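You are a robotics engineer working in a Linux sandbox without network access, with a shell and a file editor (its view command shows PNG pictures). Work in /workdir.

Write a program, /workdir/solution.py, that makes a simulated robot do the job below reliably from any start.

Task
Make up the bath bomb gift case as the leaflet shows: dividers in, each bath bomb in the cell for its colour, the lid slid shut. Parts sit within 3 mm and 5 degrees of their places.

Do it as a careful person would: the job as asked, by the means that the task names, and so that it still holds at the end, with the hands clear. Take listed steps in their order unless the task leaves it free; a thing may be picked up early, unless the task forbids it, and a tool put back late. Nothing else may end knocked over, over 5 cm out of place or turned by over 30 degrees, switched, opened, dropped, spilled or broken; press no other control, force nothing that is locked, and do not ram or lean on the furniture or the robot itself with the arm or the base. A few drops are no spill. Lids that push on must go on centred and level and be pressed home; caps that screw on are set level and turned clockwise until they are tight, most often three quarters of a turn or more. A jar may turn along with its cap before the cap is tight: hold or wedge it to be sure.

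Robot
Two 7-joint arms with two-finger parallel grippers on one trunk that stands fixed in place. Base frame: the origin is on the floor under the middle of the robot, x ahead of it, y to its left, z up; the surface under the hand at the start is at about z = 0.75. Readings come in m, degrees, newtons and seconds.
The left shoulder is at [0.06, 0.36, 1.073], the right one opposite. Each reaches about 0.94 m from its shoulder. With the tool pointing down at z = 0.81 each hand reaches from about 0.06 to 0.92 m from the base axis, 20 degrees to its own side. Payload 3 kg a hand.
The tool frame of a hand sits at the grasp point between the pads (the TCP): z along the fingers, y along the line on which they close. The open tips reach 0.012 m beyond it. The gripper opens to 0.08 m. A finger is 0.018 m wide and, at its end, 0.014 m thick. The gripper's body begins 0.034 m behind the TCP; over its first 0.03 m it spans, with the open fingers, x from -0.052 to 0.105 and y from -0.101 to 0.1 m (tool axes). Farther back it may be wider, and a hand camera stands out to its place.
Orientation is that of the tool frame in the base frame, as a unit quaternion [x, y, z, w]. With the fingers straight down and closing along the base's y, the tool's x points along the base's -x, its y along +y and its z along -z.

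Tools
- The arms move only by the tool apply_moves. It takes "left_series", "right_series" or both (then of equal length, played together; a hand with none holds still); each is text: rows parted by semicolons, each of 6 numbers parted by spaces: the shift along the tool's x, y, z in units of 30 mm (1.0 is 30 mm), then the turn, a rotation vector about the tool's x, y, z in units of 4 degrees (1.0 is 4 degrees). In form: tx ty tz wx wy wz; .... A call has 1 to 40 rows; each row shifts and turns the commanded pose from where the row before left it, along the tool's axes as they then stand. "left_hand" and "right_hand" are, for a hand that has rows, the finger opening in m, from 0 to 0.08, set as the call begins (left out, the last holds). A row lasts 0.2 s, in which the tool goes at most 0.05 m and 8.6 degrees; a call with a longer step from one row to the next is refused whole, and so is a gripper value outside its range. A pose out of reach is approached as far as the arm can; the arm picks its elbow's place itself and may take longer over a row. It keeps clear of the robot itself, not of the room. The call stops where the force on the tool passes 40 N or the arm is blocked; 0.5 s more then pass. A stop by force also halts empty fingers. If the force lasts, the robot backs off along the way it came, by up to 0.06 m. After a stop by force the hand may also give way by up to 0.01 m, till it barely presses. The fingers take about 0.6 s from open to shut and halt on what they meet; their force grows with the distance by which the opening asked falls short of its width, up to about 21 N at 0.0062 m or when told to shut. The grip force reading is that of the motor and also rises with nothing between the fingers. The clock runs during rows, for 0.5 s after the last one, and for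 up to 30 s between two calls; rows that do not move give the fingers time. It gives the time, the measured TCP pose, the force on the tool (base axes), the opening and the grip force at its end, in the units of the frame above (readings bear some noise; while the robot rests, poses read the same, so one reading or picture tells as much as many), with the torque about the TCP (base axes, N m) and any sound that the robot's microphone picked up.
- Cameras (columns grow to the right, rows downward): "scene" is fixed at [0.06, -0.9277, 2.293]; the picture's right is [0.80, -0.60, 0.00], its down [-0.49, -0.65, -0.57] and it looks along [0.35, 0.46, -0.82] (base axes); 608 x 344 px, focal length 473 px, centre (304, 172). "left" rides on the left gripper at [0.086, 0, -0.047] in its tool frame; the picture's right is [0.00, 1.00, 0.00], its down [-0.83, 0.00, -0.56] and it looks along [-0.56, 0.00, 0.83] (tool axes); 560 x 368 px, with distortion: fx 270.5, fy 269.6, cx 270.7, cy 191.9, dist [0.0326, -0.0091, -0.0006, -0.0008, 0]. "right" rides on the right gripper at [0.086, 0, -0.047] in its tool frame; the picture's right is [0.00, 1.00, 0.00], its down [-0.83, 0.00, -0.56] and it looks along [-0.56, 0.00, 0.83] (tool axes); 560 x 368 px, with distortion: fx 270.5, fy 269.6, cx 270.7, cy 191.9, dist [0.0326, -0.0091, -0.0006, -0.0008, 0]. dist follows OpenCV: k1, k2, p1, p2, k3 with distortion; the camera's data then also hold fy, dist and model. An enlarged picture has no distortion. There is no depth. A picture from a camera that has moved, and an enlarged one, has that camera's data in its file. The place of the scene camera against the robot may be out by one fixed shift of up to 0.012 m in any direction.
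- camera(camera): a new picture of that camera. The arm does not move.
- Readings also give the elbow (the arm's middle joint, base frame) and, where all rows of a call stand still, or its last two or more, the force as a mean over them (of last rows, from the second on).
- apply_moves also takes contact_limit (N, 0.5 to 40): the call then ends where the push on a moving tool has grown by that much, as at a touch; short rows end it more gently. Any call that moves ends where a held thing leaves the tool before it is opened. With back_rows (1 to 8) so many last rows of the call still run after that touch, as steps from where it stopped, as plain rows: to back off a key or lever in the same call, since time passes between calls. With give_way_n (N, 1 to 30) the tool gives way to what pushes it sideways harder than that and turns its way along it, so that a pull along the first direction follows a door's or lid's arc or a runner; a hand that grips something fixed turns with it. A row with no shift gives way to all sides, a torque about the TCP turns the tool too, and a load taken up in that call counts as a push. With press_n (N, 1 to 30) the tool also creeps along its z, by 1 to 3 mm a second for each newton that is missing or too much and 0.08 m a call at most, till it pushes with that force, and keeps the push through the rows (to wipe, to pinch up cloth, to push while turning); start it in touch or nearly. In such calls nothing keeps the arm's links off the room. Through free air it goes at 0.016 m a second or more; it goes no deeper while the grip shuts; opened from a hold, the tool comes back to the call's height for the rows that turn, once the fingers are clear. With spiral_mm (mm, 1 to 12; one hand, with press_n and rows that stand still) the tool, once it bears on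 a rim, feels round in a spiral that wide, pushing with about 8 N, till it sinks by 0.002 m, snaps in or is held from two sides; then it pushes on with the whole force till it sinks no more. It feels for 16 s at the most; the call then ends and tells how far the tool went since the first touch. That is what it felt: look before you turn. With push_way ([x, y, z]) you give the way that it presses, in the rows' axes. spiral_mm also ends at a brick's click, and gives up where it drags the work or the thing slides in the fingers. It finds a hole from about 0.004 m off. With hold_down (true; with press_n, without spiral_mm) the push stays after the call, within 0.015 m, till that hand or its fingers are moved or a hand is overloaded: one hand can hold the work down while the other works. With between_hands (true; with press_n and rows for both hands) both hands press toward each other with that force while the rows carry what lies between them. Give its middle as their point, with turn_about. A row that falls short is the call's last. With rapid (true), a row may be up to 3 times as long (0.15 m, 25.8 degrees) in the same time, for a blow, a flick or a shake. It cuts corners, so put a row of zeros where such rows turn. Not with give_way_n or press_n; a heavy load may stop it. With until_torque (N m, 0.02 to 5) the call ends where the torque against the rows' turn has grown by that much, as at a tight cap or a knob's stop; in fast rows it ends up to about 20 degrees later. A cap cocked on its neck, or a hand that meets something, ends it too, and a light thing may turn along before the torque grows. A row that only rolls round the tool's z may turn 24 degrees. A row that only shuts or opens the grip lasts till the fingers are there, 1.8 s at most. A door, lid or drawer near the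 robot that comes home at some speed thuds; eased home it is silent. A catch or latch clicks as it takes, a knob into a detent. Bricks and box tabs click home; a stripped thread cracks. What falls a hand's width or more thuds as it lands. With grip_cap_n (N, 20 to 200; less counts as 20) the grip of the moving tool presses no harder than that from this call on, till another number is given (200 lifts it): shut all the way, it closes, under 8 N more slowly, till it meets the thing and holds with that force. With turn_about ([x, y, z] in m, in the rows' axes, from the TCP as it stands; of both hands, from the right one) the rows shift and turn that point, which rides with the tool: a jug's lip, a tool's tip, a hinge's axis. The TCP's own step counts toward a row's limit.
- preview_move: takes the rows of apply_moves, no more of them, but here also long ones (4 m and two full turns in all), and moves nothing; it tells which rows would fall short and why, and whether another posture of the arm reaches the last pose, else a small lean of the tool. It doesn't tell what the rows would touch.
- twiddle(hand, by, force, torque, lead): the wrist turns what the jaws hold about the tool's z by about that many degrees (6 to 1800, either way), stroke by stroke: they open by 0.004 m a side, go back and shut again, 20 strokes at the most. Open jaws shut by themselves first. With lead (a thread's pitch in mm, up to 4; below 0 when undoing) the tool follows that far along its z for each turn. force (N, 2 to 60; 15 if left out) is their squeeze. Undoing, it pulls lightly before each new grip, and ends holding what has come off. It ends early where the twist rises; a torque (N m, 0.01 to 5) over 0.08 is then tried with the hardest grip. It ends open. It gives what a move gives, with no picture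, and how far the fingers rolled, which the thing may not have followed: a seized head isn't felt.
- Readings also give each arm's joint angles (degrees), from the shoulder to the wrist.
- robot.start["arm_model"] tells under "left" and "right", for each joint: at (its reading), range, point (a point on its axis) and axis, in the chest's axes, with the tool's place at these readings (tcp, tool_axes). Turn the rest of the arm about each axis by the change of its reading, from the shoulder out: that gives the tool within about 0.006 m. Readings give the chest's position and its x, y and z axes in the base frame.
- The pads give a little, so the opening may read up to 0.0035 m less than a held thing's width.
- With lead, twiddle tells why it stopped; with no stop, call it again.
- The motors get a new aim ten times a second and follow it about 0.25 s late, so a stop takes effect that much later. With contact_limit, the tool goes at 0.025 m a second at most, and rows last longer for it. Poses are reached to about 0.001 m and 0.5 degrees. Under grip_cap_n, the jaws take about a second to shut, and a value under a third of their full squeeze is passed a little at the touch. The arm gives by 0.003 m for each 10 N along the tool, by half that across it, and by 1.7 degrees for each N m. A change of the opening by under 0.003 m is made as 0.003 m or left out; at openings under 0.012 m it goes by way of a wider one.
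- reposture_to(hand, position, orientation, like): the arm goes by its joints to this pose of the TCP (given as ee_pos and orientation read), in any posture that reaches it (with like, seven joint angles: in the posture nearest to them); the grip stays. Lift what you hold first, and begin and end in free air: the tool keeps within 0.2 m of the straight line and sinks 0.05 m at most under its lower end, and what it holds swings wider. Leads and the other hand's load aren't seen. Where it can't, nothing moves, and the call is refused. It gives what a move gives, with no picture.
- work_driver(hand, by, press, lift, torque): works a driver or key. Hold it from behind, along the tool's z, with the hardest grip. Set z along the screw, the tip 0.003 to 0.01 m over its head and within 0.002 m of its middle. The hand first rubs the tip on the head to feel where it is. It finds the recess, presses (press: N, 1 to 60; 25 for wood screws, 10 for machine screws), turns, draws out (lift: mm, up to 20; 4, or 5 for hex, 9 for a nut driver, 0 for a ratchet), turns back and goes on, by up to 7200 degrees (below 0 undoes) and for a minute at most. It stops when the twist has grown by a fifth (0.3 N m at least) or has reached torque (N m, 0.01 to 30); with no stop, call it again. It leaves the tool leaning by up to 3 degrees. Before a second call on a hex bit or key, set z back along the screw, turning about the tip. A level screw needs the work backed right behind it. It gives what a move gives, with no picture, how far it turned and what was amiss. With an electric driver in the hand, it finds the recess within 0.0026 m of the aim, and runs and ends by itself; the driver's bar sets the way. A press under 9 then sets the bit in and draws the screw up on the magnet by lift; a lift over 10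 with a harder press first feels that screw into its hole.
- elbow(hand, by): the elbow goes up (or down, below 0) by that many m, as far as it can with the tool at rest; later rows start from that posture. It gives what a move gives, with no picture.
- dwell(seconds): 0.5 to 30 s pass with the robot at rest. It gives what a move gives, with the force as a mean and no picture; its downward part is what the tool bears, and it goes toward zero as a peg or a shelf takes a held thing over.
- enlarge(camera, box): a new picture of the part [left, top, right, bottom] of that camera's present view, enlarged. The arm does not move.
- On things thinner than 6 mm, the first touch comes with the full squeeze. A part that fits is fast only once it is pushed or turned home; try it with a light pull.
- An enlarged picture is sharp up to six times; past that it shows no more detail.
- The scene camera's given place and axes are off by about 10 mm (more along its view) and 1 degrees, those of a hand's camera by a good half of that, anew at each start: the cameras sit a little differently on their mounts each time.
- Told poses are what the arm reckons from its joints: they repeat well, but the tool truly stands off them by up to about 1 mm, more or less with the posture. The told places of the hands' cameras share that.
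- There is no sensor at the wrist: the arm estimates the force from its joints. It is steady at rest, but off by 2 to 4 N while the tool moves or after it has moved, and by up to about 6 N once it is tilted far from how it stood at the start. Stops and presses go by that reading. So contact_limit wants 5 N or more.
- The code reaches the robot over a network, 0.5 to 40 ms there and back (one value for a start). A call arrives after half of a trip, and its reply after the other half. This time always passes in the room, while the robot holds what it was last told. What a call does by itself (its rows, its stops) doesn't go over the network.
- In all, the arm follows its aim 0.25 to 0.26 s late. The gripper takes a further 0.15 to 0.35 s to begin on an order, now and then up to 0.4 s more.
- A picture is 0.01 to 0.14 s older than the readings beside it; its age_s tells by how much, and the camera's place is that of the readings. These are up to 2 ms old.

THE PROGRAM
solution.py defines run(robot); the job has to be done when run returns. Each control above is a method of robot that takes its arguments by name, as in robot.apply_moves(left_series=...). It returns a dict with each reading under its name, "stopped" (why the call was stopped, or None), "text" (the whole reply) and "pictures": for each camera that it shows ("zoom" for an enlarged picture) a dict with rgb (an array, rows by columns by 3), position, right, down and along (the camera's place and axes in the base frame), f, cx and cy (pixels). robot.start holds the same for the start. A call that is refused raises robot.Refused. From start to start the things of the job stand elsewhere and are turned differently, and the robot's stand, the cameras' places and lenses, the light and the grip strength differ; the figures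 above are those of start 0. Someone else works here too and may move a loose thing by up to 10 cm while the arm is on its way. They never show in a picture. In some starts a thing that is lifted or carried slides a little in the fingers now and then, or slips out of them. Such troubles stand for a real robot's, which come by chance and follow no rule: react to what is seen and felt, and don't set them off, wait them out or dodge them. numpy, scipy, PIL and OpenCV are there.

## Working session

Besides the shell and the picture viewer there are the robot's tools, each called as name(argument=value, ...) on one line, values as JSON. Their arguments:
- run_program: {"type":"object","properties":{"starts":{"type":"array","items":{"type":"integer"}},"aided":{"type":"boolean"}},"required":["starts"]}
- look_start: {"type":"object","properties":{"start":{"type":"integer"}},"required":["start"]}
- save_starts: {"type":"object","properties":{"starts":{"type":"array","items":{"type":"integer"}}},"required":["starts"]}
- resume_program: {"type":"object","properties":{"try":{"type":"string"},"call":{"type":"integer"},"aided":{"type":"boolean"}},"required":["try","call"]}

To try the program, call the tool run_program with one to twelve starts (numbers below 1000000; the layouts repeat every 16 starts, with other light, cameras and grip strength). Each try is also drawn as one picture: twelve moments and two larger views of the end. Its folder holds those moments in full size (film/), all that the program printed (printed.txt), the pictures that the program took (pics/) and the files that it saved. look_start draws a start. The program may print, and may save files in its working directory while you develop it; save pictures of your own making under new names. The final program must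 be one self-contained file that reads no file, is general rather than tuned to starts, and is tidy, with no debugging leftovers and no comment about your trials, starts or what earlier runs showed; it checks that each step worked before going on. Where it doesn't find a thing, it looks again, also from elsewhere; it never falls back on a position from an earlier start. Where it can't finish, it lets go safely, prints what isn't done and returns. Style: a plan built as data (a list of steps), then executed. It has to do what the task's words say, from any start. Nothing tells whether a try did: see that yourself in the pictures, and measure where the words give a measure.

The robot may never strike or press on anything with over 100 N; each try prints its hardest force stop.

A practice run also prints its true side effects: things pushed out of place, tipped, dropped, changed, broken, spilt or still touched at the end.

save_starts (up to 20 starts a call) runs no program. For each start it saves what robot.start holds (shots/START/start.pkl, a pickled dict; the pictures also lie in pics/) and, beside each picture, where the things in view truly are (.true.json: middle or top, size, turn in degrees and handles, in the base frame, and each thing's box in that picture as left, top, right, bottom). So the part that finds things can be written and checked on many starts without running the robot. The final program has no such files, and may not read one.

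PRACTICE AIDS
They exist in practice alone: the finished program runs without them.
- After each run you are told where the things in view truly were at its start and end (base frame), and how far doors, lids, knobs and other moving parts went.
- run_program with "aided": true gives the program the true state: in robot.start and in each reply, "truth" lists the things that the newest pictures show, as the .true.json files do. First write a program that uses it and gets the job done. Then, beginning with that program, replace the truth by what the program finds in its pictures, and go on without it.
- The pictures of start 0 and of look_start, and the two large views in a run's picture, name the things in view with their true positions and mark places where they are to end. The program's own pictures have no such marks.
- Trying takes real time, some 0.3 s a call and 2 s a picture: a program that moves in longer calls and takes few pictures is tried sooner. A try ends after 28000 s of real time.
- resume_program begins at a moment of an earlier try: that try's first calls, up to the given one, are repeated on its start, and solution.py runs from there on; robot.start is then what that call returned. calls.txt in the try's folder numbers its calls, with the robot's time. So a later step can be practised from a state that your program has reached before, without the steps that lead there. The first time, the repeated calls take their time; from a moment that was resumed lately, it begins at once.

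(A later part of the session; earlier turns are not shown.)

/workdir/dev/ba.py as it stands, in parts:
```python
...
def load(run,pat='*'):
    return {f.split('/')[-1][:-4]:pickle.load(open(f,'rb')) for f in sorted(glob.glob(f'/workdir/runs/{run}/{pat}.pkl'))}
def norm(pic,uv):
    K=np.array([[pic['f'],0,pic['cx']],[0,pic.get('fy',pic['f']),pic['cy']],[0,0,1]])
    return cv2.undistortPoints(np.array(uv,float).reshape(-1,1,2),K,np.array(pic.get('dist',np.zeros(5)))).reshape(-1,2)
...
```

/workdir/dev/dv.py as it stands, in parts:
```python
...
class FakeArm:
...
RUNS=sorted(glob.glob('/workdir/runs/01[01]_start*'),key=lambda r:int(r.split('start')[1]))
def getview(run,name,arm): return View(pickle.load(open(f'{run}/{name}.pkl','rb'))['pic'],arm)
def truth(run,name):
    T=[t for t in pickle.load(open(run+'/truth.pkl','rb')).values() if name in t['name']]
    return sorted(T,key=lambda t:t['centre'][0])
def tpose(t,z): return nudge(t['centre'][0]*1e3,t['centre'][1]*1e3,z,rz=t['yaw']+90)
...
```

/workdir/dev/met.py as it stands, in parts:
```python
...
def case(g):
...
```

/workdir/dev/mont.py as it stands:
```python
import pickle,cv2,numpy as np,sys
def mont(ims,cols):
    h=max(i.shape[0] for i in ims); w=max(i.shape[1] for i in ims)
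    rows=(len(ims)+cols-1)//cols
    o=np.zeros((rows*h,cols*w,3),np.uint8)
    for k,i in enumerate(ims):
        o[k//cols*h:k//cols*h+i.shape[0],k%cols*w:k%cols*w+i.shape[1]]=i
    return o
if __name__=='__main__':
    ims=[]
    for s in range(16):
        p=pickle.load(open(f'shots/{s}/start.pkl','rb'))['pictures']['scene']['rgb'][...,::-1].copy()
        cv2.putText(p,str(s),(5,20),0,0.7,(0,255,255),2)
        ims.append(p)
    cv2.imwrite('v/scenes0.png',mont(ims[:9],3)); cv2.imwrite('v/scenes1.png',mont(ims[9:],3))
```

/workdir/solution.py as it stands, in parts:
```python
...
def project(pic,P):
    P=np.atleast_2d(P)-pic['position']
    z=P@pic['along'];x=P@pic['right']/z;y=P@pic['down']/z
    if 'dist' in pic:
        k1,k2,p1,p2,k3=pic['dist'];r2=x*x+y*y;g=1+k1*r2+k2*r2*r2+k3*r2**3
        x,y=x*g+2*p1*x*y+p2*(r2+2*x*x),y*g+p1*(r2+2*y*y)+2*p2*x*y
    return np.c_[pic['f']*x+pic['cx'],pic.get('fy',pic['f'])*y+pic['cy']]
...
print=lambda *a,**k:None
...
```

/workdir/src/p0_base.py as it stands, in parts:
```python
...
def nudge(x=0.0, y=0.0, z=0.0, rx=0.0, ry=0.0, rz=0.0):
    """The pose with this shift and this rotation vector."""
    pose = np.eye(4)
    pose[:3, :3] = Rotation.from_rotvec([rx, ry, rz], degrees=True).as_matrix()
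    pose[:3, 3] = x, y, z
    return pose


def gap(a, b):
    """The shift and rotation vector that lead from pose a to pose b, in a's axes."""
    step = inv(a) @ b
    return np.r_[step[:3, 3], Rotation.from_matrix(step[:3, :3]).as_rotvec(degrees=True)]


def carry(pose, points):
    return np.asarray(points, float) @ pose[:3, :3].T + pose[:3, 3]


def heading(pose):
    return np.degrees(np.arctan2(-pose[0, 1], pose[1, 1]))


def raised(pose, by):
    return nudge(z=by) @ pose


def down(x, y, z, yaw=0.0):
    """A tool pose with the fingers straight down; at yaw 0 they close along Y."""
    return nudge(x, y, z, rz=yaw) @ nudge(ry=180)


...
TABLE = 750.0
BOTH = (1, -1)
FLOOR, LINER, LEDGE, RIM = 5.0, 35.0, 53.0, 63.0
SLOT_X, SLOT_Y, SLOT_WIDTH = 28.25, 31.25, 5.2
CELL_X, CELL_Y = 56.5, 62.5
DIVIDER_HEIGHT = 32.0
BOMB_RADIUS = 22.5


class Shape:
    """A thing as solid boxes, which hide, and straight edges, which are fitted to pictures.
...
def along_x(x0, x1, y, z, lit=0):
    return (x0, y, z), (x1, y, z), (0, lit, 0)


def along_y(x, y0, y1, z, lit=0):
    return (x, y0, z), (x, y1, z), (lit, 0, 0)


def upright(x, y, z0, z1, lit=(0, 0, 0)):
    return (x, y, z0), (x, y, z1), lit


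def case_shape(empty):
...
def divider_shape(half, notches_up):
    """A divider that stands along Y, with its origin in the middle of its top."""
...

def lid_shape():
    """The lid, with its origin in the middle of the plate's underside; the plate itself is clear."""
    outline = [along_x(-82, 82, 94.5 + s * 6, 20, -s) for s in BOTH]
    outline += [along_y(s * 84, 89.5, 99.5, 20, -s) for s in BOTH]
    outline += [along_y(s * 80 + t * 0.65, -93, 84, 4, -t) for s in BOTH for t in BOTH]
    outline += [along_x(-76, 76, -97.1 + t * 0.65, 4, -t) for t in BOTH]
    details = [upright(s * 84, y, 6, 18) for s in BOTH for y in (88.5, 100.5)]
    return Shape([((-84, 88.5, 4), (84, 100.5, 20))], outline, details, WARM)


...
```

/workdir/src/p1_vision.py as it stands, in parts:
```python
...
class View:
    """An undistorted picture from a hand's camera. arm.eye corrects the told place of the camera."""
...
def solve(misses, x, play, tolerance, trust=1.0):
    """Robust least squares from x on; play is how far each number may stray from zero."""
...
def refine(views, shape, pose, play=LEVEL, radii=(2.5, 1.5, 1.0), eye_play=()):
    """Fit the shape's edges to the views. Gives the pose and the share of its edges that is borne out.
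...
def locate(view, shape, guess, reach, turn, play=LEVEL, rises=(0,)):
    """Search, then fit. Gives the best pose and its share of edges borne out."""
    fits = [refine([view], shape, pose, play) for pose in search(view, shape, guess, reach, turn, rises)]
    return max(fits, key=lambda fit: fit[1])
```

View /workdir/v/a.png

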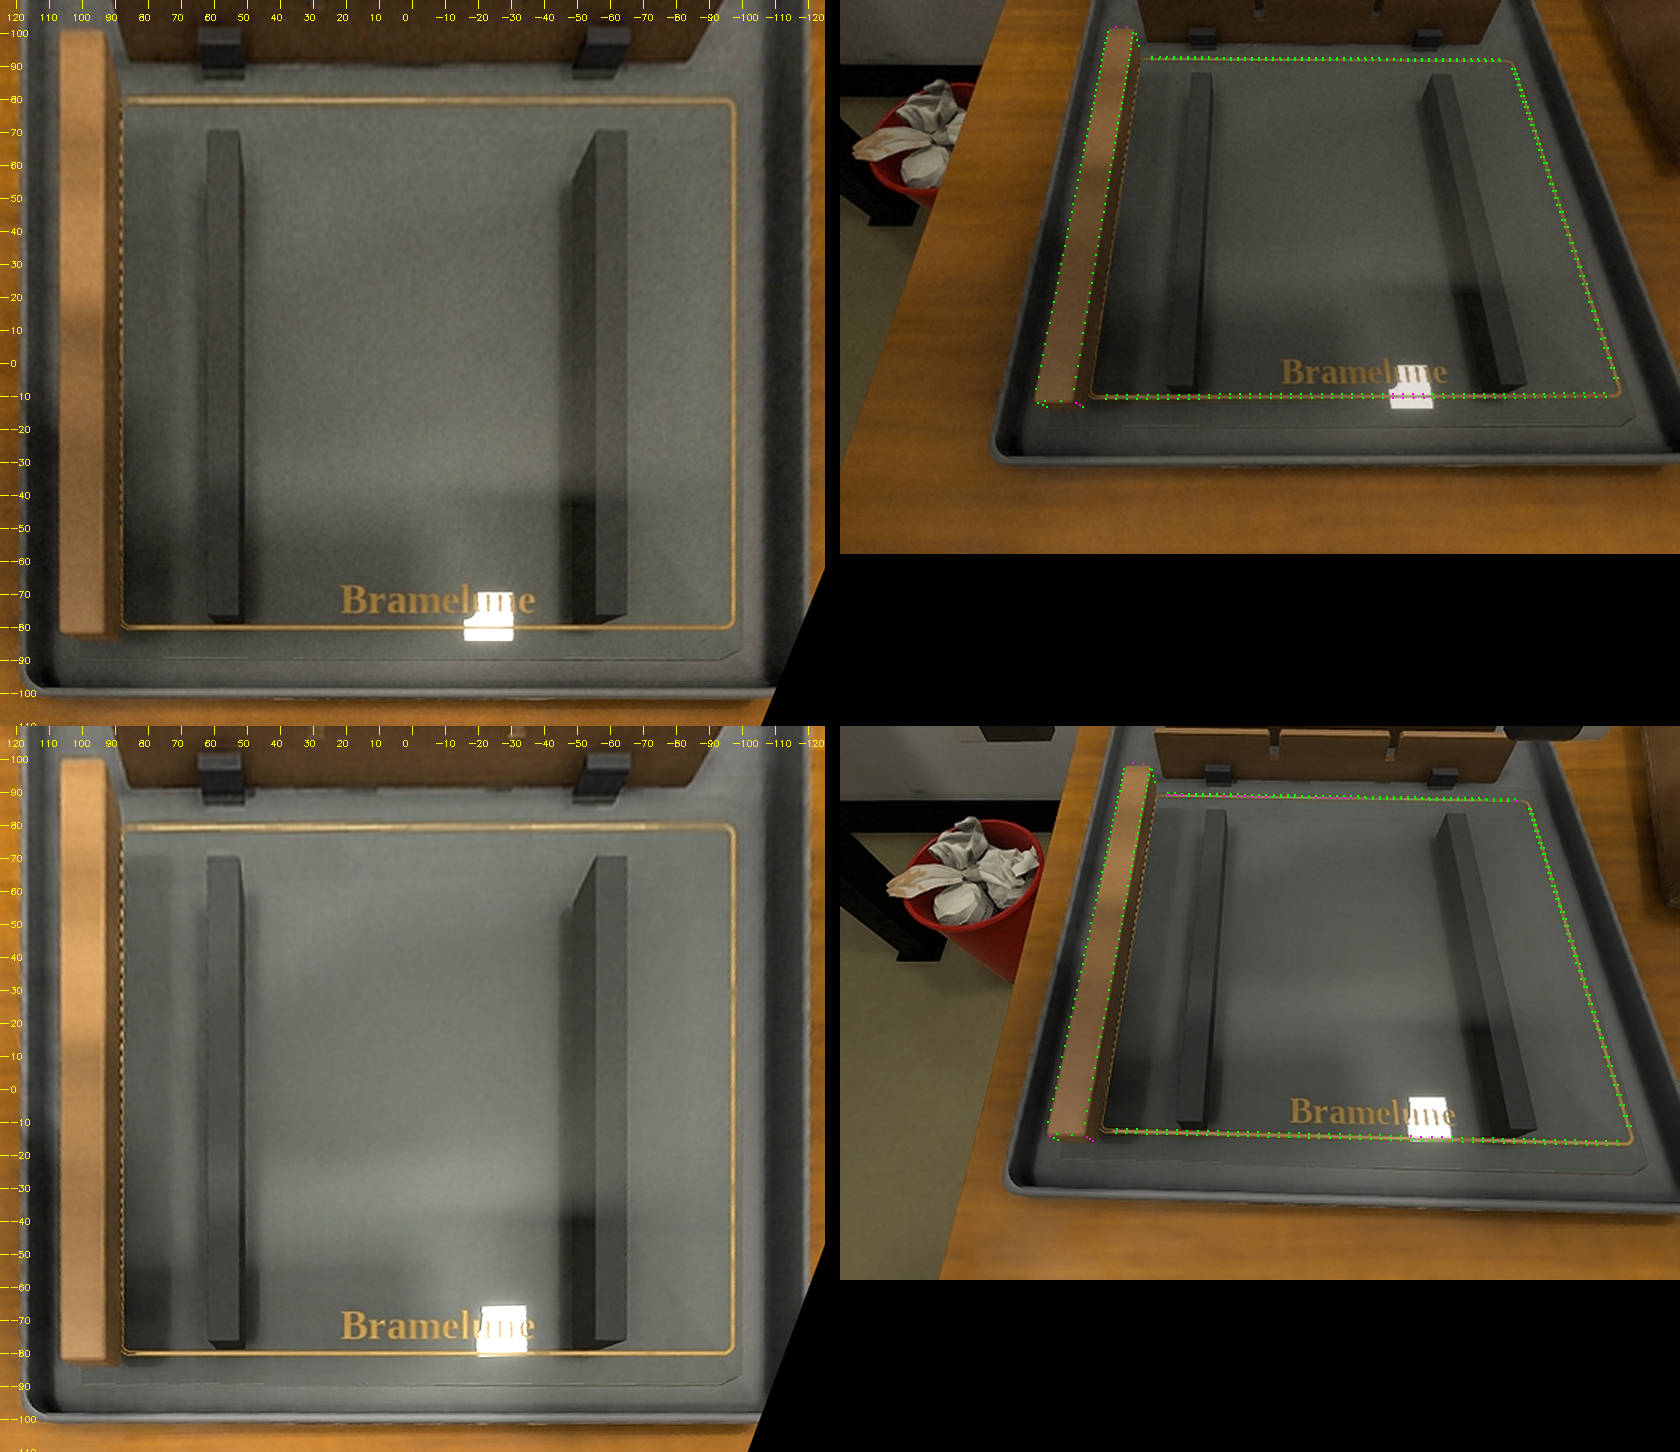

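```bash
cd /workdir && python3 - <<'E'
s=open('src/p0_base.py').read()
i=s.index('def lid_shape');
s=s[:i]+'''def lid_edges(x, z):
    """The handle and the gold frame of the clear lid, about the middle of its underside."""
    edges = [along_x(x - 82, x + 82, HANDLE_Y + s * 6, z + 20, -s) for s in BOTH]
    edges += [along_y(x + s * 84, HANDLE_Y - 5, HANDLE_Y + 5, z + 20, -s) for s in BOTH]
    edges += [along_y(x + s * 80 + t * 0.65, -93, 84, z + 4, -t) for s in BOTH for t in BOTH]
    return edges + [along_x(x - 76, x + 76, -97.1 + t * 0.65, z + 4, -t) for t in BOTH]


def tray_edges():
    return ([along_y(s * 160, -112, 112, 22, s) for s in BOTH]
            + [along_x(-147, 147, s * 125, 22, s) for s in BOTH])


PALE, WARM, REDDISH = (0.1, 0.4, 0.5), (1, 0, -0.3), (1, 0, -0.8)
EMPTY_CASE, CASE = case_shape(True), case_shape(False)
LONG, SHORT = divider_shape(94.3, True), divider_shape(85.3, False)
LID = Shape([((-84, HANDLE_Y - 6, 4), (84, HANDLE_Y + 6, 20))], lid_edges(0, 0),
            [upright(s * 84, HANDLE_Y + t * 6, 6, 18) for s in BOTH for t in BOTH], WARM)
TRAY = Shape([((-160, -125, 0), (160, 125, 4))], tray_edges(), [], REDDISH)
TRAY_AND_LID = Shape([((-160, -125, 0), (160, 125, 4))], tray_edges() + lid_edges(-60, 22), [], REDDISH)

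'''
s=s.replace("BOMB_RADIUS = 22.5\n","BOMB_RADIUS = 22.5\nHANDLE_Y = 94.5\n")
open('src/p0_base.py','w').write(s)
E
cat > src/p2_arm.py <<'E'

# ---------------------------------------------------------------- moving

TRAVEL = TABLE + 110


class Stuck(Exception):
    """A step that could not be done."""


class Arm:
    def __init__(self, robot, side, readings):
        self.robot, self.side, self.readings = robot, side, readings
        self.eye = np.eye(4)
        start = robot.start
        joint = np.array(start["arm_model"][side]["point"][1]) @ np.array(start["chest axes"])
        self.shoulder = 1000 * (joint + start["chest position"])
        self.lens = start["pictures"][side]
        self.rest_pose = down(450, np.sign(self.shoulder[1]) * 430, TABLE + 330)

    @property
    def pose(self):
        pose = nudge(*1000 * np.array(self.readings[self.side + "_ee_pos"]))
        pose[:3, :3] = Rotation.from_quat(self.readings[self.side + "_orientation"]).as_matrix()
        return pose

    @property
    def opening(self):
        return 1000 * self.readings[self.side + "_opening"]

    def reaches(self, pose):
        """Whether the wrist stays near enough to the shoulder."""
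        flange = carry(pose, (0, 0, -207)) - self.shoulder
        along = flange @ pose[:3, 2]
        return np.hypot(norm(flange - along * pose[:3, 2]) - 88, along) < 708

    def leaning(self, pose, limit, about):
        """The pose, leant outward about a point as little as reach needs, and by limit at the most."""
        x, y = (about - self.shoulder)[:2] / norm((about - self.shoulder)[:2])
        for angle in range(limit + 1):
            leant = nudge(*about, angle * y, -angle * x) @ nudge(*-about) @ pose
            if self.reaches(leant):
                break
        return leant

    def send(self, steps, opening=None, **options):
        """Play steps (shift and turn in tool axes). True if they ran to their end."""
        if opening is not None:
            options[self.side + "_hand"] = opening / 1000
        rows = [" ".join("%.5f" % value for value in np.divide(step, (30, 30, 30, 4, 4, 4))) for step in steps]
        for first in range(0, len(rows), 40):
            reply = self.robot.apply_moves(**{self.side + "_series": ";".join(rows[first:first + 40])}, **options)
            self.readings.update(reply)
            log_move(self, steps, opening, options, reply)  #DEV
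            if reply["stopped"]:
                return False
        return True

    def steps(self, poses, pace=35.0):
        """Steps of at most pace mm that lead from the present pose straight through these."""
        steps, at = [], self.pose
        for goal in poses:
            whole = gap(at, goal)
            count = int(max(norm(whole[:3]) / pace, norm(whole[3:]) / min(7.0, pace / 4))) + 1
            for k in range(count):
                back = nudge(0, 0, 0, *(-k / count * whole[3:]))
                steps.append(np.r_[carry(back, whole[:3] / count), whole[3:] / count])
            at = goal
        return steps

    def move(self, *poses, opening=None, pace=35.0, **options):
        return self.send(self.steps(poses, pace) + [np.zeros(6)], opening, **options)

    def travel(self, goal, opening=None, pace=35.0):
        """Go to the goal over the top of everything on the table."""
        here = self.pose
        poses = [raised(pose, TRAVEL - pose[2, 3]) for pose in (here, goal) if pose[2, 3] < TRAVEL - 5]
        if not self.move(*poses, goal, opening=opening, pace=pace) or norm(gap(self.pose, goal)[:3]) > 15:
            raise Stuck("the %s arm did not get where it was sent" % self.side)

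    def land(self, step, axes=(1, 1, 1, 1, 1, 1)):
        """Make a small step along some tool axes. The motors round off very short steps, so the
        tool swings out and comes in by a longer one."""
        step, swing = np.multiply(step, axes), np.multiply((2.5, 2.5, 2.5, 1.2, 1.2, 1.2), axes)
        out = gap(np.eye(4), nudge(*step) @ inv(nudge(*swing)))
        return self.send([out / 2, gap(nudge(*out / 2), nudge(*out)), np.zeros(6), swing] + [np.zeros(6)] * 2)

    def advance(self, depth, pace=5.0, **options):
        """Go along the fingers only."""
        count = int(abs(depth) / pace) + 1
        return self.send([(0, 0, depth / count, 0, 0, 0)] * count + [np.zeros(6)], **options)

    def grip(self, opening):
        self.send([np.zeros(6)] * 5, opening)
        return self.opening

    def view(self, points=None):
        """An enlarged picture that takes in these points, or else the camera's whole view."""
        size = np.array(self.lens["rgb"].shape[1::-1])
        low, high = np.zeros(2), size
        if points is not None:
            local = carry(inv(self.pose @ MOUNT @ self.eye), points)
            pixels = self.lens["f"] * local[:, :2] / np.maximum(local[:, 2:], 1) + (self.lens["cx"], self.lens["cy"])
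            low = np.clip(pixels.min(0) - 8, 0, size - 40)
            high = np.clip(pixels.max(0) + 8, low + 40, size)
        reply = self.robot.enlarge(camera=self.side, box=[int(value) for value in (*low, *high)])
        return View(reply["pictures"]["zoom"], self)

    def look(self, target, distance, yaw, pitch, opening=None):
        """Aim the camera at the target from this far, pitch being its angle from straight down."""
        target = np.asarray(target, float)
        camera = nudge(*target, rz=yaw) @ nudge(ry=180 - pitch) @ nudge(z=-distance, rz=90)
        self.travel(self.leaning(camera @ inv(MOUNT), 40, target), opening)

    def park(self):
        if norm(gap(self.pose, self.rest_pose)[:3]) > 10:
            self.travel(self.rest_pose)

E
cat > src/p3_job.py <<'E'

# ---------------------------------------------------------------- the job

EYE_PLAY = (12, 12, 12, 1, 1, 1)
ANY_HEIGHT = range(-15, 16, 3)
FOUND = 0.55


def box_corners(pose, x, y, heights):
    return carry(pose, [(s * x, t * y, z) for s in BOTH for t in BOTH for z in heights])


class Job:
    def __init__(self, robot):
        readings = dict(robot.start)
        self.left, self.right = Arm(robot, "left", readings), Arm(robot, "right", readings)
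        self.case = self.tray = None
        self.case_shape = EMPTY_CASE
        self.fitted = []

    def use(self, side):
        """This arm, with the other one out of its way."""
        arm, other = (self.left, self.right) if side == "left" else (self.right, self.left)
        other.park()
        return arm

    # ---- finding things

    def find_case(self):
        arm = self.use("left")
        for x, y in ((500, 100), (500, -50), (600, 200), (400, 100)):
            arm.travel(down(x, y, TABLE + 370), opening=80)
            guess = nudge(x + 200, y - 100, TABLE)
            view = arm.view(box_corners(guess, 200, 280, (0, RIM)))
            pose, support = locate(view, self.case_shape, guess, 220, 25, FREE)
            log("find_case", pose, support, [view], self.case_shape)  #DEV
            if support > FOUND:
                self.case = nudge(*pose[:2, 3], TABLE, rz=heading(pose))
                return
        raise Stuck("the case was not found")

    def calibrate(self, side, looks):
        """Work out how the hand's camera sits on its mount, from views of the case from several sides."""
        arm = self.use(side)
        corners = box_corners(np.eye(4), 90, 100, (LEDGE,))
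        views, seen = [], []
        for yaw, pitch, aside in looks:
            arm.look(carry(self.case, (0, 0, 45)) + carry(nudge(rz=yaw), (0, aside, 0)), 270, yaw, pitch, opening=80)
            view = arm.view(box_corners(self.case, 115, 125, (20, RIM)))
            pose, support = locate(view, self.case_shape, self.case, 40, 3, FREE, ANY_HEIGHT)
            log("cal", pose, support, [view], self.case_shape)  #DEV
            views.append(view)
            seen.append(carry(inv(view.camera) @ pose, corners))

        def misses(x):
            placed = carry(self.case @ nudge(*x[:6]), corners)
            return np.ravel([carry(view.told @ nudge(*x[6:]), points) - placed for view, points in zip(views, seen)])

        play = (50, 50, 3, 0.05, 0.05, 10)
        x = np.zeros(12)
        for tolerance in (100, 3, 1):
            x = solve(misses, x, play + EYE_PLAY, tolerance)
        arm.eye = nudge(*x[6:])
        self.case, support = refine(views, self.case_shape, self.case @ nudge(*x[:6]), play, (1.5, 1, 1), EYE_PLAY)
        log("calibrated %s eye %s miss %.1f" % (side, gap(np.eye(4), arm.eye).round(2), abs(misses(x)).max()), self.case, support)  #DEV
        if support < FOUND:
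            raise Stuck("the views of the case disagree")

    def see_case(self, arm, blockers=()):
        """Bring the case's pose up to date from where the hand is."""
        view = arm.view(box_corners(self.case, 100, 110, (20, RIM)))
        view.blockers += blockers
        pose, support = locate(view, self.case_shape, self.case, 12, 3)
        log("see_case", pose, support, [view], self.case_shape)  #DEV
        if support < FOUND:
            raise Stuck("the case is not where it was")
        self.case = pose

    def find_tray(self):
        arm = self.use("left")
        guess = self.case @ nudge(y=270)
        guess = nudge(*guess[:3, 3])
        arm.look(guess[:3, 3], 400, 0, 25, opening=80)
        view = arm.view(box_corners(guess, 250, 200, (22,)))
        pose, support = locate(view, TRAY_AND_LID, guess, 130, 20)
        log("tray", pose, support, [view], TRAY_AND_LID)  #DEV
        if support < 0.4:
            raise Stuck("the tray with the dividers and the lid was not found")
        self.tray = pose

    # ---- making room

    def workable(self, case):
        left = [case @ down(x, y, z) for x, y in ((SLOT_X, 0), (0, -SLOT_Y)) for z in (35, 110)]
        right = [self.right.leaning(case @ down(CELL_X, y, z), lean, carry(case, (CELL_X, y, z)))
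                 for y, z, lean in ((CELL_Y, 65, 8), (CELL_Y, 110, 8), (0, 50, 4))]
        return all(map(self.left.reaches, left)) and all(map(self.right.reaches, right))

    def bring_case(self):
        """Draw the case toward the robot by its end wall until both hands reach into it."""
        if self.workable(self.case) and abs(heading(self.case)) < 8:
            return
        arm = self.use("left")
        hold = down(-50, 99, LEDGE - 2)
        arm.travel(raised(self.case @ hold, 110), opening=30)
        self.see_case(arm)
        goal = nudge(*self.case[:3, 3])
        while not self.workable(nudge(x=4) @ goal):
            goal = nudge(x=-2) @ goal
        arm.move(raised(self.case @ hold, 25))
        arm.move(self.case @ hold, contact_limit=15)
        if not 5 < arm.grip(0) < 13:
            raise Stuck("the wall of the case was missed")
        arm.move(goal @ hold, pace=8)
        arm.grip(24)
        self.case = goal
        arm.travel(raised(self.case @ hold, 110))
        self.see_case(arm)

    # ---- dividers

    def divider_hold(self, shape):
        """Off the middle, so that the camera sees the divider's near end."""
        return down(0, shape.half - 73, 0, -90)

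    def take_divider(self, shape, holder):
        arm = self.use("left")
        hold = self.divider_hold(shape)
        guess = self.tray @ nudge(holder, 0, 36)
        arm.travel(raised(guess @ hold, 85), opening=14)
        view = arm.view(box_corners(guess, 25, shape.half + 12, (0,)))
        pose, support = locate(view, shape, guess, 10, 3, (30, 30, 0.3, 0.1, 0.1, 10))
        log("divider", pose, support, [view], shape)  #DEV
        if support < FOUND:
            raise Stuck("the divider is not in its holder")
        arm.move(raised(pose @ hold, 22))
        arm.land(gap(arm.pose, raised(pose @ hold, 20)))
        arm.advance(20, contact_limit=15)
        if not 2 < arm.grip(0) < 6:
            raise Stuck("the divider was missed")
        return inv(arm.pose) @ pose

    def pull_tray(self, shape, holder):
        arm = self.left
        by = 35
        while not arm.reaches(nudge(x=-by) @ self.tray @ down(140, 12, 36)):
            by += 2
        self.take_divider(shape, holder)
        arm.move(nudge(x=-by) @ arm.pose, pace=8)
        arm.grip(14)
        self.tray = nudge(x=-by) @ self.tray

    def see_held(self, arm, shape, held):
        view = arm.view(carry(arm.pose @ held, [(s * 12, y, z) for s in BOTH for y in (shape.half + 8, 25) for z in (0,)]))
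        pose, support = refine([view], shape, view.tool @ held, (1, 5, 1, 1, 0.2, 0.5), (2, 1, 0.5))
        log("held %s" % gap(inv(self.divider_hold(shape)), inv(view.tool) @ pose).round(2), pose, support, [view], shape)  #DEV
        return inv(view.tool) @ pose, view.tool

    def fit_divider(self, shape, holder, slot):
        arm = self.left
        held = self.take_divider(shape, holder)
        held, _ = self.see_held(arm, shape, held)  #DEV
        arm.advance(-45, pace=10)
        held, _ = self.see_held(arm, shape, held)
        seat = nudge(slot[0], slot[1], FLOOR + DIVIDER_HEIGHT, rz=slot[2])
        arm.travel(raised(self.case @ seat @ inv(held), 130), pace=25)
        self.see_case(arm, [(arm.pose @ held, shape.boxes * (2, 1.02, 1))])
        for height, axes in ((RIM - FLOOR + 5, (1, 1, 1, 1, 1, 1)), (LINER - FLOOR + 4, (0, 1, 0, 0, 0, 1))):
            if axes[0]:
                arm.move(raised(self.case @ seat @ inv(held), height), pace=20)
                held, _ = self.see_held(arm, shape, held)
                self.see_case(arm, [(arm.pose @ held, shape.boxes * (2, 1.02, 1))])
            else:
                arm.advance(gap(arm.pose, raised(self.case @ seat @ inv(held), height))[2], contact_limit=12)
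            for _ in range(6):
                tool = arm.view().tool
                goal = raised(self.case @ seat, height)
                ends = carry(inv(goal) @ tool @ held, [(0, s * shape.half, -DIVIDER_HEIGHT) for s in BOTH])
                note("ends", ends.round(2).tolist())  #DEV
                if abs(ends[:, 0]).max() < (0.5 if axes[0] else 0.25) and (not axes[0] or abs(ends[:, 1].mean()) < 0.3):
                    break
                arm.land(gap(tool, goal @ inv(held)), axes)
        view = arm.view()  #DEV
        view.blockers += [(arm.pose @ held, shape.boxes * (2, 1.02, 1))]  #DEV
        p, s = refine([view], self.case_shape, self.case, (3, 3, 1, .05, .05, 1), (1, 1))  #DEV
        log("low %s" % gap(self.case, p).round(2), p, s, [view], self.case_shape)  #DEV
        ok = arm.advance(LINER - FLOOR + 4, pace=3, contact_limit=12)
        note("inserted", ok, gap(arm.pose @ held, self.case @ seat).round(2))  #DEV
        self.see_held(arm, shape, held)  #DEV
        arm.grip(12)
        arm.advance(-50, pace=12)
        arm.look(carry(self.case, (0, 0, 35)), 240, -45, 35)
        self.see_case(arm)
        view = arm.view(box_corners(self.case, 100, 110, (20, RIM)))
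        p, s = refine([view], shape, self.case @ seat, (0.3, 0.5, 5, 3, 0.3, 0.2))
        log("seated %s" % gap(self.case @ seat, p).round(2), p, s, [view], shape)  #DEV

E
cat > src/p4_plan.py <<'E'

PLAN = [
    ("find the case", Job.find_case, ()),
    ("calibrate the left camera", Job.calibrate, ("left", ((25, 48, 0), (0, 35, 90), (-30, 15, 0), (-75, 35, -70)))),
    ("bring the case within reach", Job.bring_case, ()),
    ("find the tray", Job.find_tray, ()),
    ("pull the tray", Job.pull_tray, (LONG, 56)),
    ("first long divider", Job.fit_divider, (LONG, 56, (SLOT_X, 0, 0))),
    ("second long divider", Job.fit_divider, (LONG, 84, (-SLOT_X, 0, 0))),
    ("first short divider", Job.fit_divider, (SHORT, 112, (0, -SLOT_Y, 90))),
    ("second short divider", Job.fit_divider, (SHORT, 140, (0, SLOT_Y, 90))),
]


def run(robot):
    job = Job(robot)
    for name, step, arguments in PLAN:
        note("=====", name)  #DEV
        try:
            step(job, *arguments)
        except Stuck as why:
            print("not done:", name, why)
            break
    finish(job)  #DEV
E
cat > src/dev_tail.py <<'E'


# development only
import pickle
_L = open("log.txt", "w", buffering=1)
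_N = [0]
np.set_printoptions(suppress=True, linewidth=200)


def note(*a):
    print(*a, file=_L)


def log(text, pose=None, support=None, views=(), shape=None):
    tag = ""
    for view in views:
        _N[0] += 1
        tag += " #%03d" % _N[0]
        im = view.rgb[..., ::-1].copy()
        if isinstance(shape, Shape):
            w, hit, n, sc, ok = view.edges(shape, pose, 1.0)
            u = view.project(carry(pose, shape.points[w]))[0]
            good = (ok > 0.5) & (norm(u - hit, axis=1) < np.maximum(0.6 * sc, 0.8))
            for p, g in zip(np.round(u).astype(int), good):
                im[p[1]:p[1] + 2, p[0]:p[0] + 2] = (0, 255, 0) if g else (255, 0, 255)
        elif shape is not None:
            for c in shape:
                for p in np.round(view.project(silhouette(view, np.array([c]), 1.0)[0])[0]).astype(int):
                    if p.min() >= 0: im[p[1]:p[1] + 2, p[0]:p[0] + 2] = (0, 255, 0)
        im = im[::-1, ::-1].copy()
        cv2.putText(im, text[:40], (4, 360), 0, 0.45, (0, 255, 255), 1)
        cv2.imwrite("o%03d.jpg" % _N[0], im)
        d = dict(view.__dict__); d.pop("tone"); arm = d.pop("arm")
        pickle.dump(dict(view=d, eye=arm.eye, pose=pose, text=text), open("o%03d.pkl" % _N[0], "wb"))
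    where = "" if pose is None else "%s yaw %.2f" % (pose[:3, 3].round(2), heading(pose))
    note(text, where, "" if support is None else "sup %.2f" % support, tag)


def log_move(arm, steps, opening, options, reply):
    s = arm.side
    note("   mv %s t=%.1f n=%d" % (s[0], reply["t"], len(steps)), arm.pose[:3, 3].round(1), "yaw %.1f" % heading(arm.pose), "F", reply[s + "_wrist_force"],
         "open %.1f" % arm.opening, reply[s + "_grasp_force"], reply["stopped"] or "",
         [l for l in reply["text"].split("\n") if "sound" in l.lower() or "hear" in l.lower() or "short" in l.lower()] or "")


def finish(job):
    r = job.left.robot.camera(camera="scene")
    note("end")
E
cat > dev/build.sh <<'E'
#!/bin/bash
# build.sh dev|final [extra files]
cd /workdir
if [ "$1" = final ]; then cat src/p[0-9]_*.py | grep -v '#DEV' > solution.py
else shift; cat src/p[0-9]_*.py src/dev_tail.py "$@" > solution.py; fi
python3 -c "import ast;ast.parse(open('solution.py').read())" && wc -l solution.py
E
chmod +x dev/build.sh; dev/build.sh dev; cd dev; python3 - <<'E'
from dv import *
import pickle
d=pickle.load(open('/workdir/runs/005_start13/c0_z0.pkl','rb'))['pic']
print((down(0,0,0)@MOUNT)[:3].round(3), d['right'],d['down'],d['along'])
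cam=nudge(0,0,0,rz=0)@nudge(ry=180-34.2)@nudge(z=-100,rz=90); print((cam@inv(MOUNT)).round(2))
cal=pickle.load(open('cal16.pkl','rb'))
for run in RUNS:
    arm=FakeArm();arm.eye=cal[run][0]; tl=tpose(truth(run,'lid')[0],750)@nudge(60,-2)
    p,s=locate(getview(run,'tray',arm),TRAY_AND_LID,nudge(*tl[:3,3])@nudge(40,-30),130,20); print(gap(tl,p)[[0,1,2,5]],round(s,2),end=' | ')
E
```

```text
696 solution.py
[[ -0.     0.83   0.56 -86.  ]
 [  1.     0.     0.     0.  ]
 [ -0.     0.56  -0.83  47.5 ]] [ 0.  1. -0.] [ 0.83 -0.    0.56] [ 0.56 -0.   -0.83]
[[-1.    0.   -0.   29.79]
 [-0.    1.   -0.    0.  ]
 [ 0.   -0.   -1.   35.21]
 [ 0.    0.    0.    1.  ]]
[ 0.89  0.34  0.34 -0.25] 0.66 | [0.75 1.3  0.08 0.49] 0.6 | [ 1.15  1.02  0.07 -0.09] 0.76 | [ 0.32  1.67 -0.13 -0.19] 0.67 | [ 0.2  -0.11 -1.06 -0.14] 0.69 | [ 0.34  1.46 -0.76 -0.62] 0.67 | [ 1.18  2.06  0.41 -0.54] 0.6 | [ 0.86  1.68  0.33 -0.33] 0.65 | [ 0.11  2.   -0.02  0.04] 0.68 | [-0.58  0.1   0.43 -0.91] 0.56 | [-0.26  0.8  -1.81 -0.28] 0.68 | [ 0.51  1.03 -0.28 -0.25] 0.68 | [ 1.33  0.98  0.08 -0.62] 0.61 | [ 0.3   0.77  0.37 -0.59] 0.52 | [ 0.56  0.9   1.24 -0.73] 0.65 | [ 1.32  3.37 -0.33  0.39] 0.69 | 
```

run_program(starts=[20], aided=true)

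```text
start 20: the program ran to its end; ended at 207 s after 187 calls; force stops 0; side effects: none; picture: runs/012_start20/film.png
truly, at the start (base frame, m): wooden gift case middle [0.727, 0.113, 0.781], turned -105.0 degrees; long divider middle [0.776, 0.397, 0.77], turned -91.0 degrees; short divider middle [0.832, 0.396, 0.77], turned -91.0 degrees; long divider middle [0.748, 0.398, 0.77], turned -91.0 degrees; short divider middle [0.804, 0.396, 0.77], turned -91.0 degrees; pink bath bomb middle [0.591, -0.081, 0.78], turned -87.0 degrees; pink bath bomb middle [0.595, -0.147, 0.78], turned -87.0 degrees; yellow bath bomb middle [0.599, -0.212, 0.78], turned -87.0 degrees; blue bath bomb middle [0.657, -0.077, 0.78], turned -87.0 degrees; yellow bath bomb middle [0.629, -0.312, 0.772], turned 105.0 degrees; pink bath bomb middle [0.665, -0.208, 0.78], turned -87.0 degrees; blue bath bomb middle [0.723, -0.073, 0.78], turned -87.0 degrees; blue bath bomb middle [0.727, -0.139, 0.78], turned -87.0 degrees; yellow bath bomb middle [0.748, -0.31, 0.772], turned -159.0 degrees; sliding lid middle [0.632, 0.403, 0.782], turned -91.0 degrees; white kit tray middle [0.661, -0.143, 0.759], turned -87.0 degrees
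truly, at the end (base frame, m): wooden gift case middle [0.622, 0.115, 0.781], turned -90.0 degrees; long divider middle [0.594, 0.115, 0.771], turned -90.0 degrees; short divider middle [0.622, 0.145, 0.808], turned 0.0 degrees; long divider middle [0.651, 0.118, 0.795], turned -89.0 degrees; short divider middle [0.622, 0.083, 0.798], turned 0.0 degrees; pink bath bomb middle [0.591, -0.081, 0.78], turned -87.0 degrees; pink bath bomb middle [0.595, -0.147, 0.78], turned -87.0 degrees; yellow bath bomb middle [0.599, -0.212, 0.78], turned -87.0 degrees; blue bath bomb middle [0.657, -0.077, 0.78], turned -87.0 degrees; yellow bath bomb middle [0.629, -0.312, 0.772], turned 105.0 degrees; pink bath bomb middle [0.665, -0.208, 0.78], turned -87.0 degrees; blue bath bomb middle [0.723, -0.073, 0.78], turned -87.0 degrees; blue bath bomb middle [0.727, -0.139, 0.78], turned -87.0 degrees; yellow bath bomb middle [0.748, -0.31, 0.772], turned -159.0 degrees; sliding lid middle [0.598, 0.403, 0.782], turned -91.0 degrees; grey kit tray middle [0.657, 0.399, 0.761], turned -91.0 degrees
```

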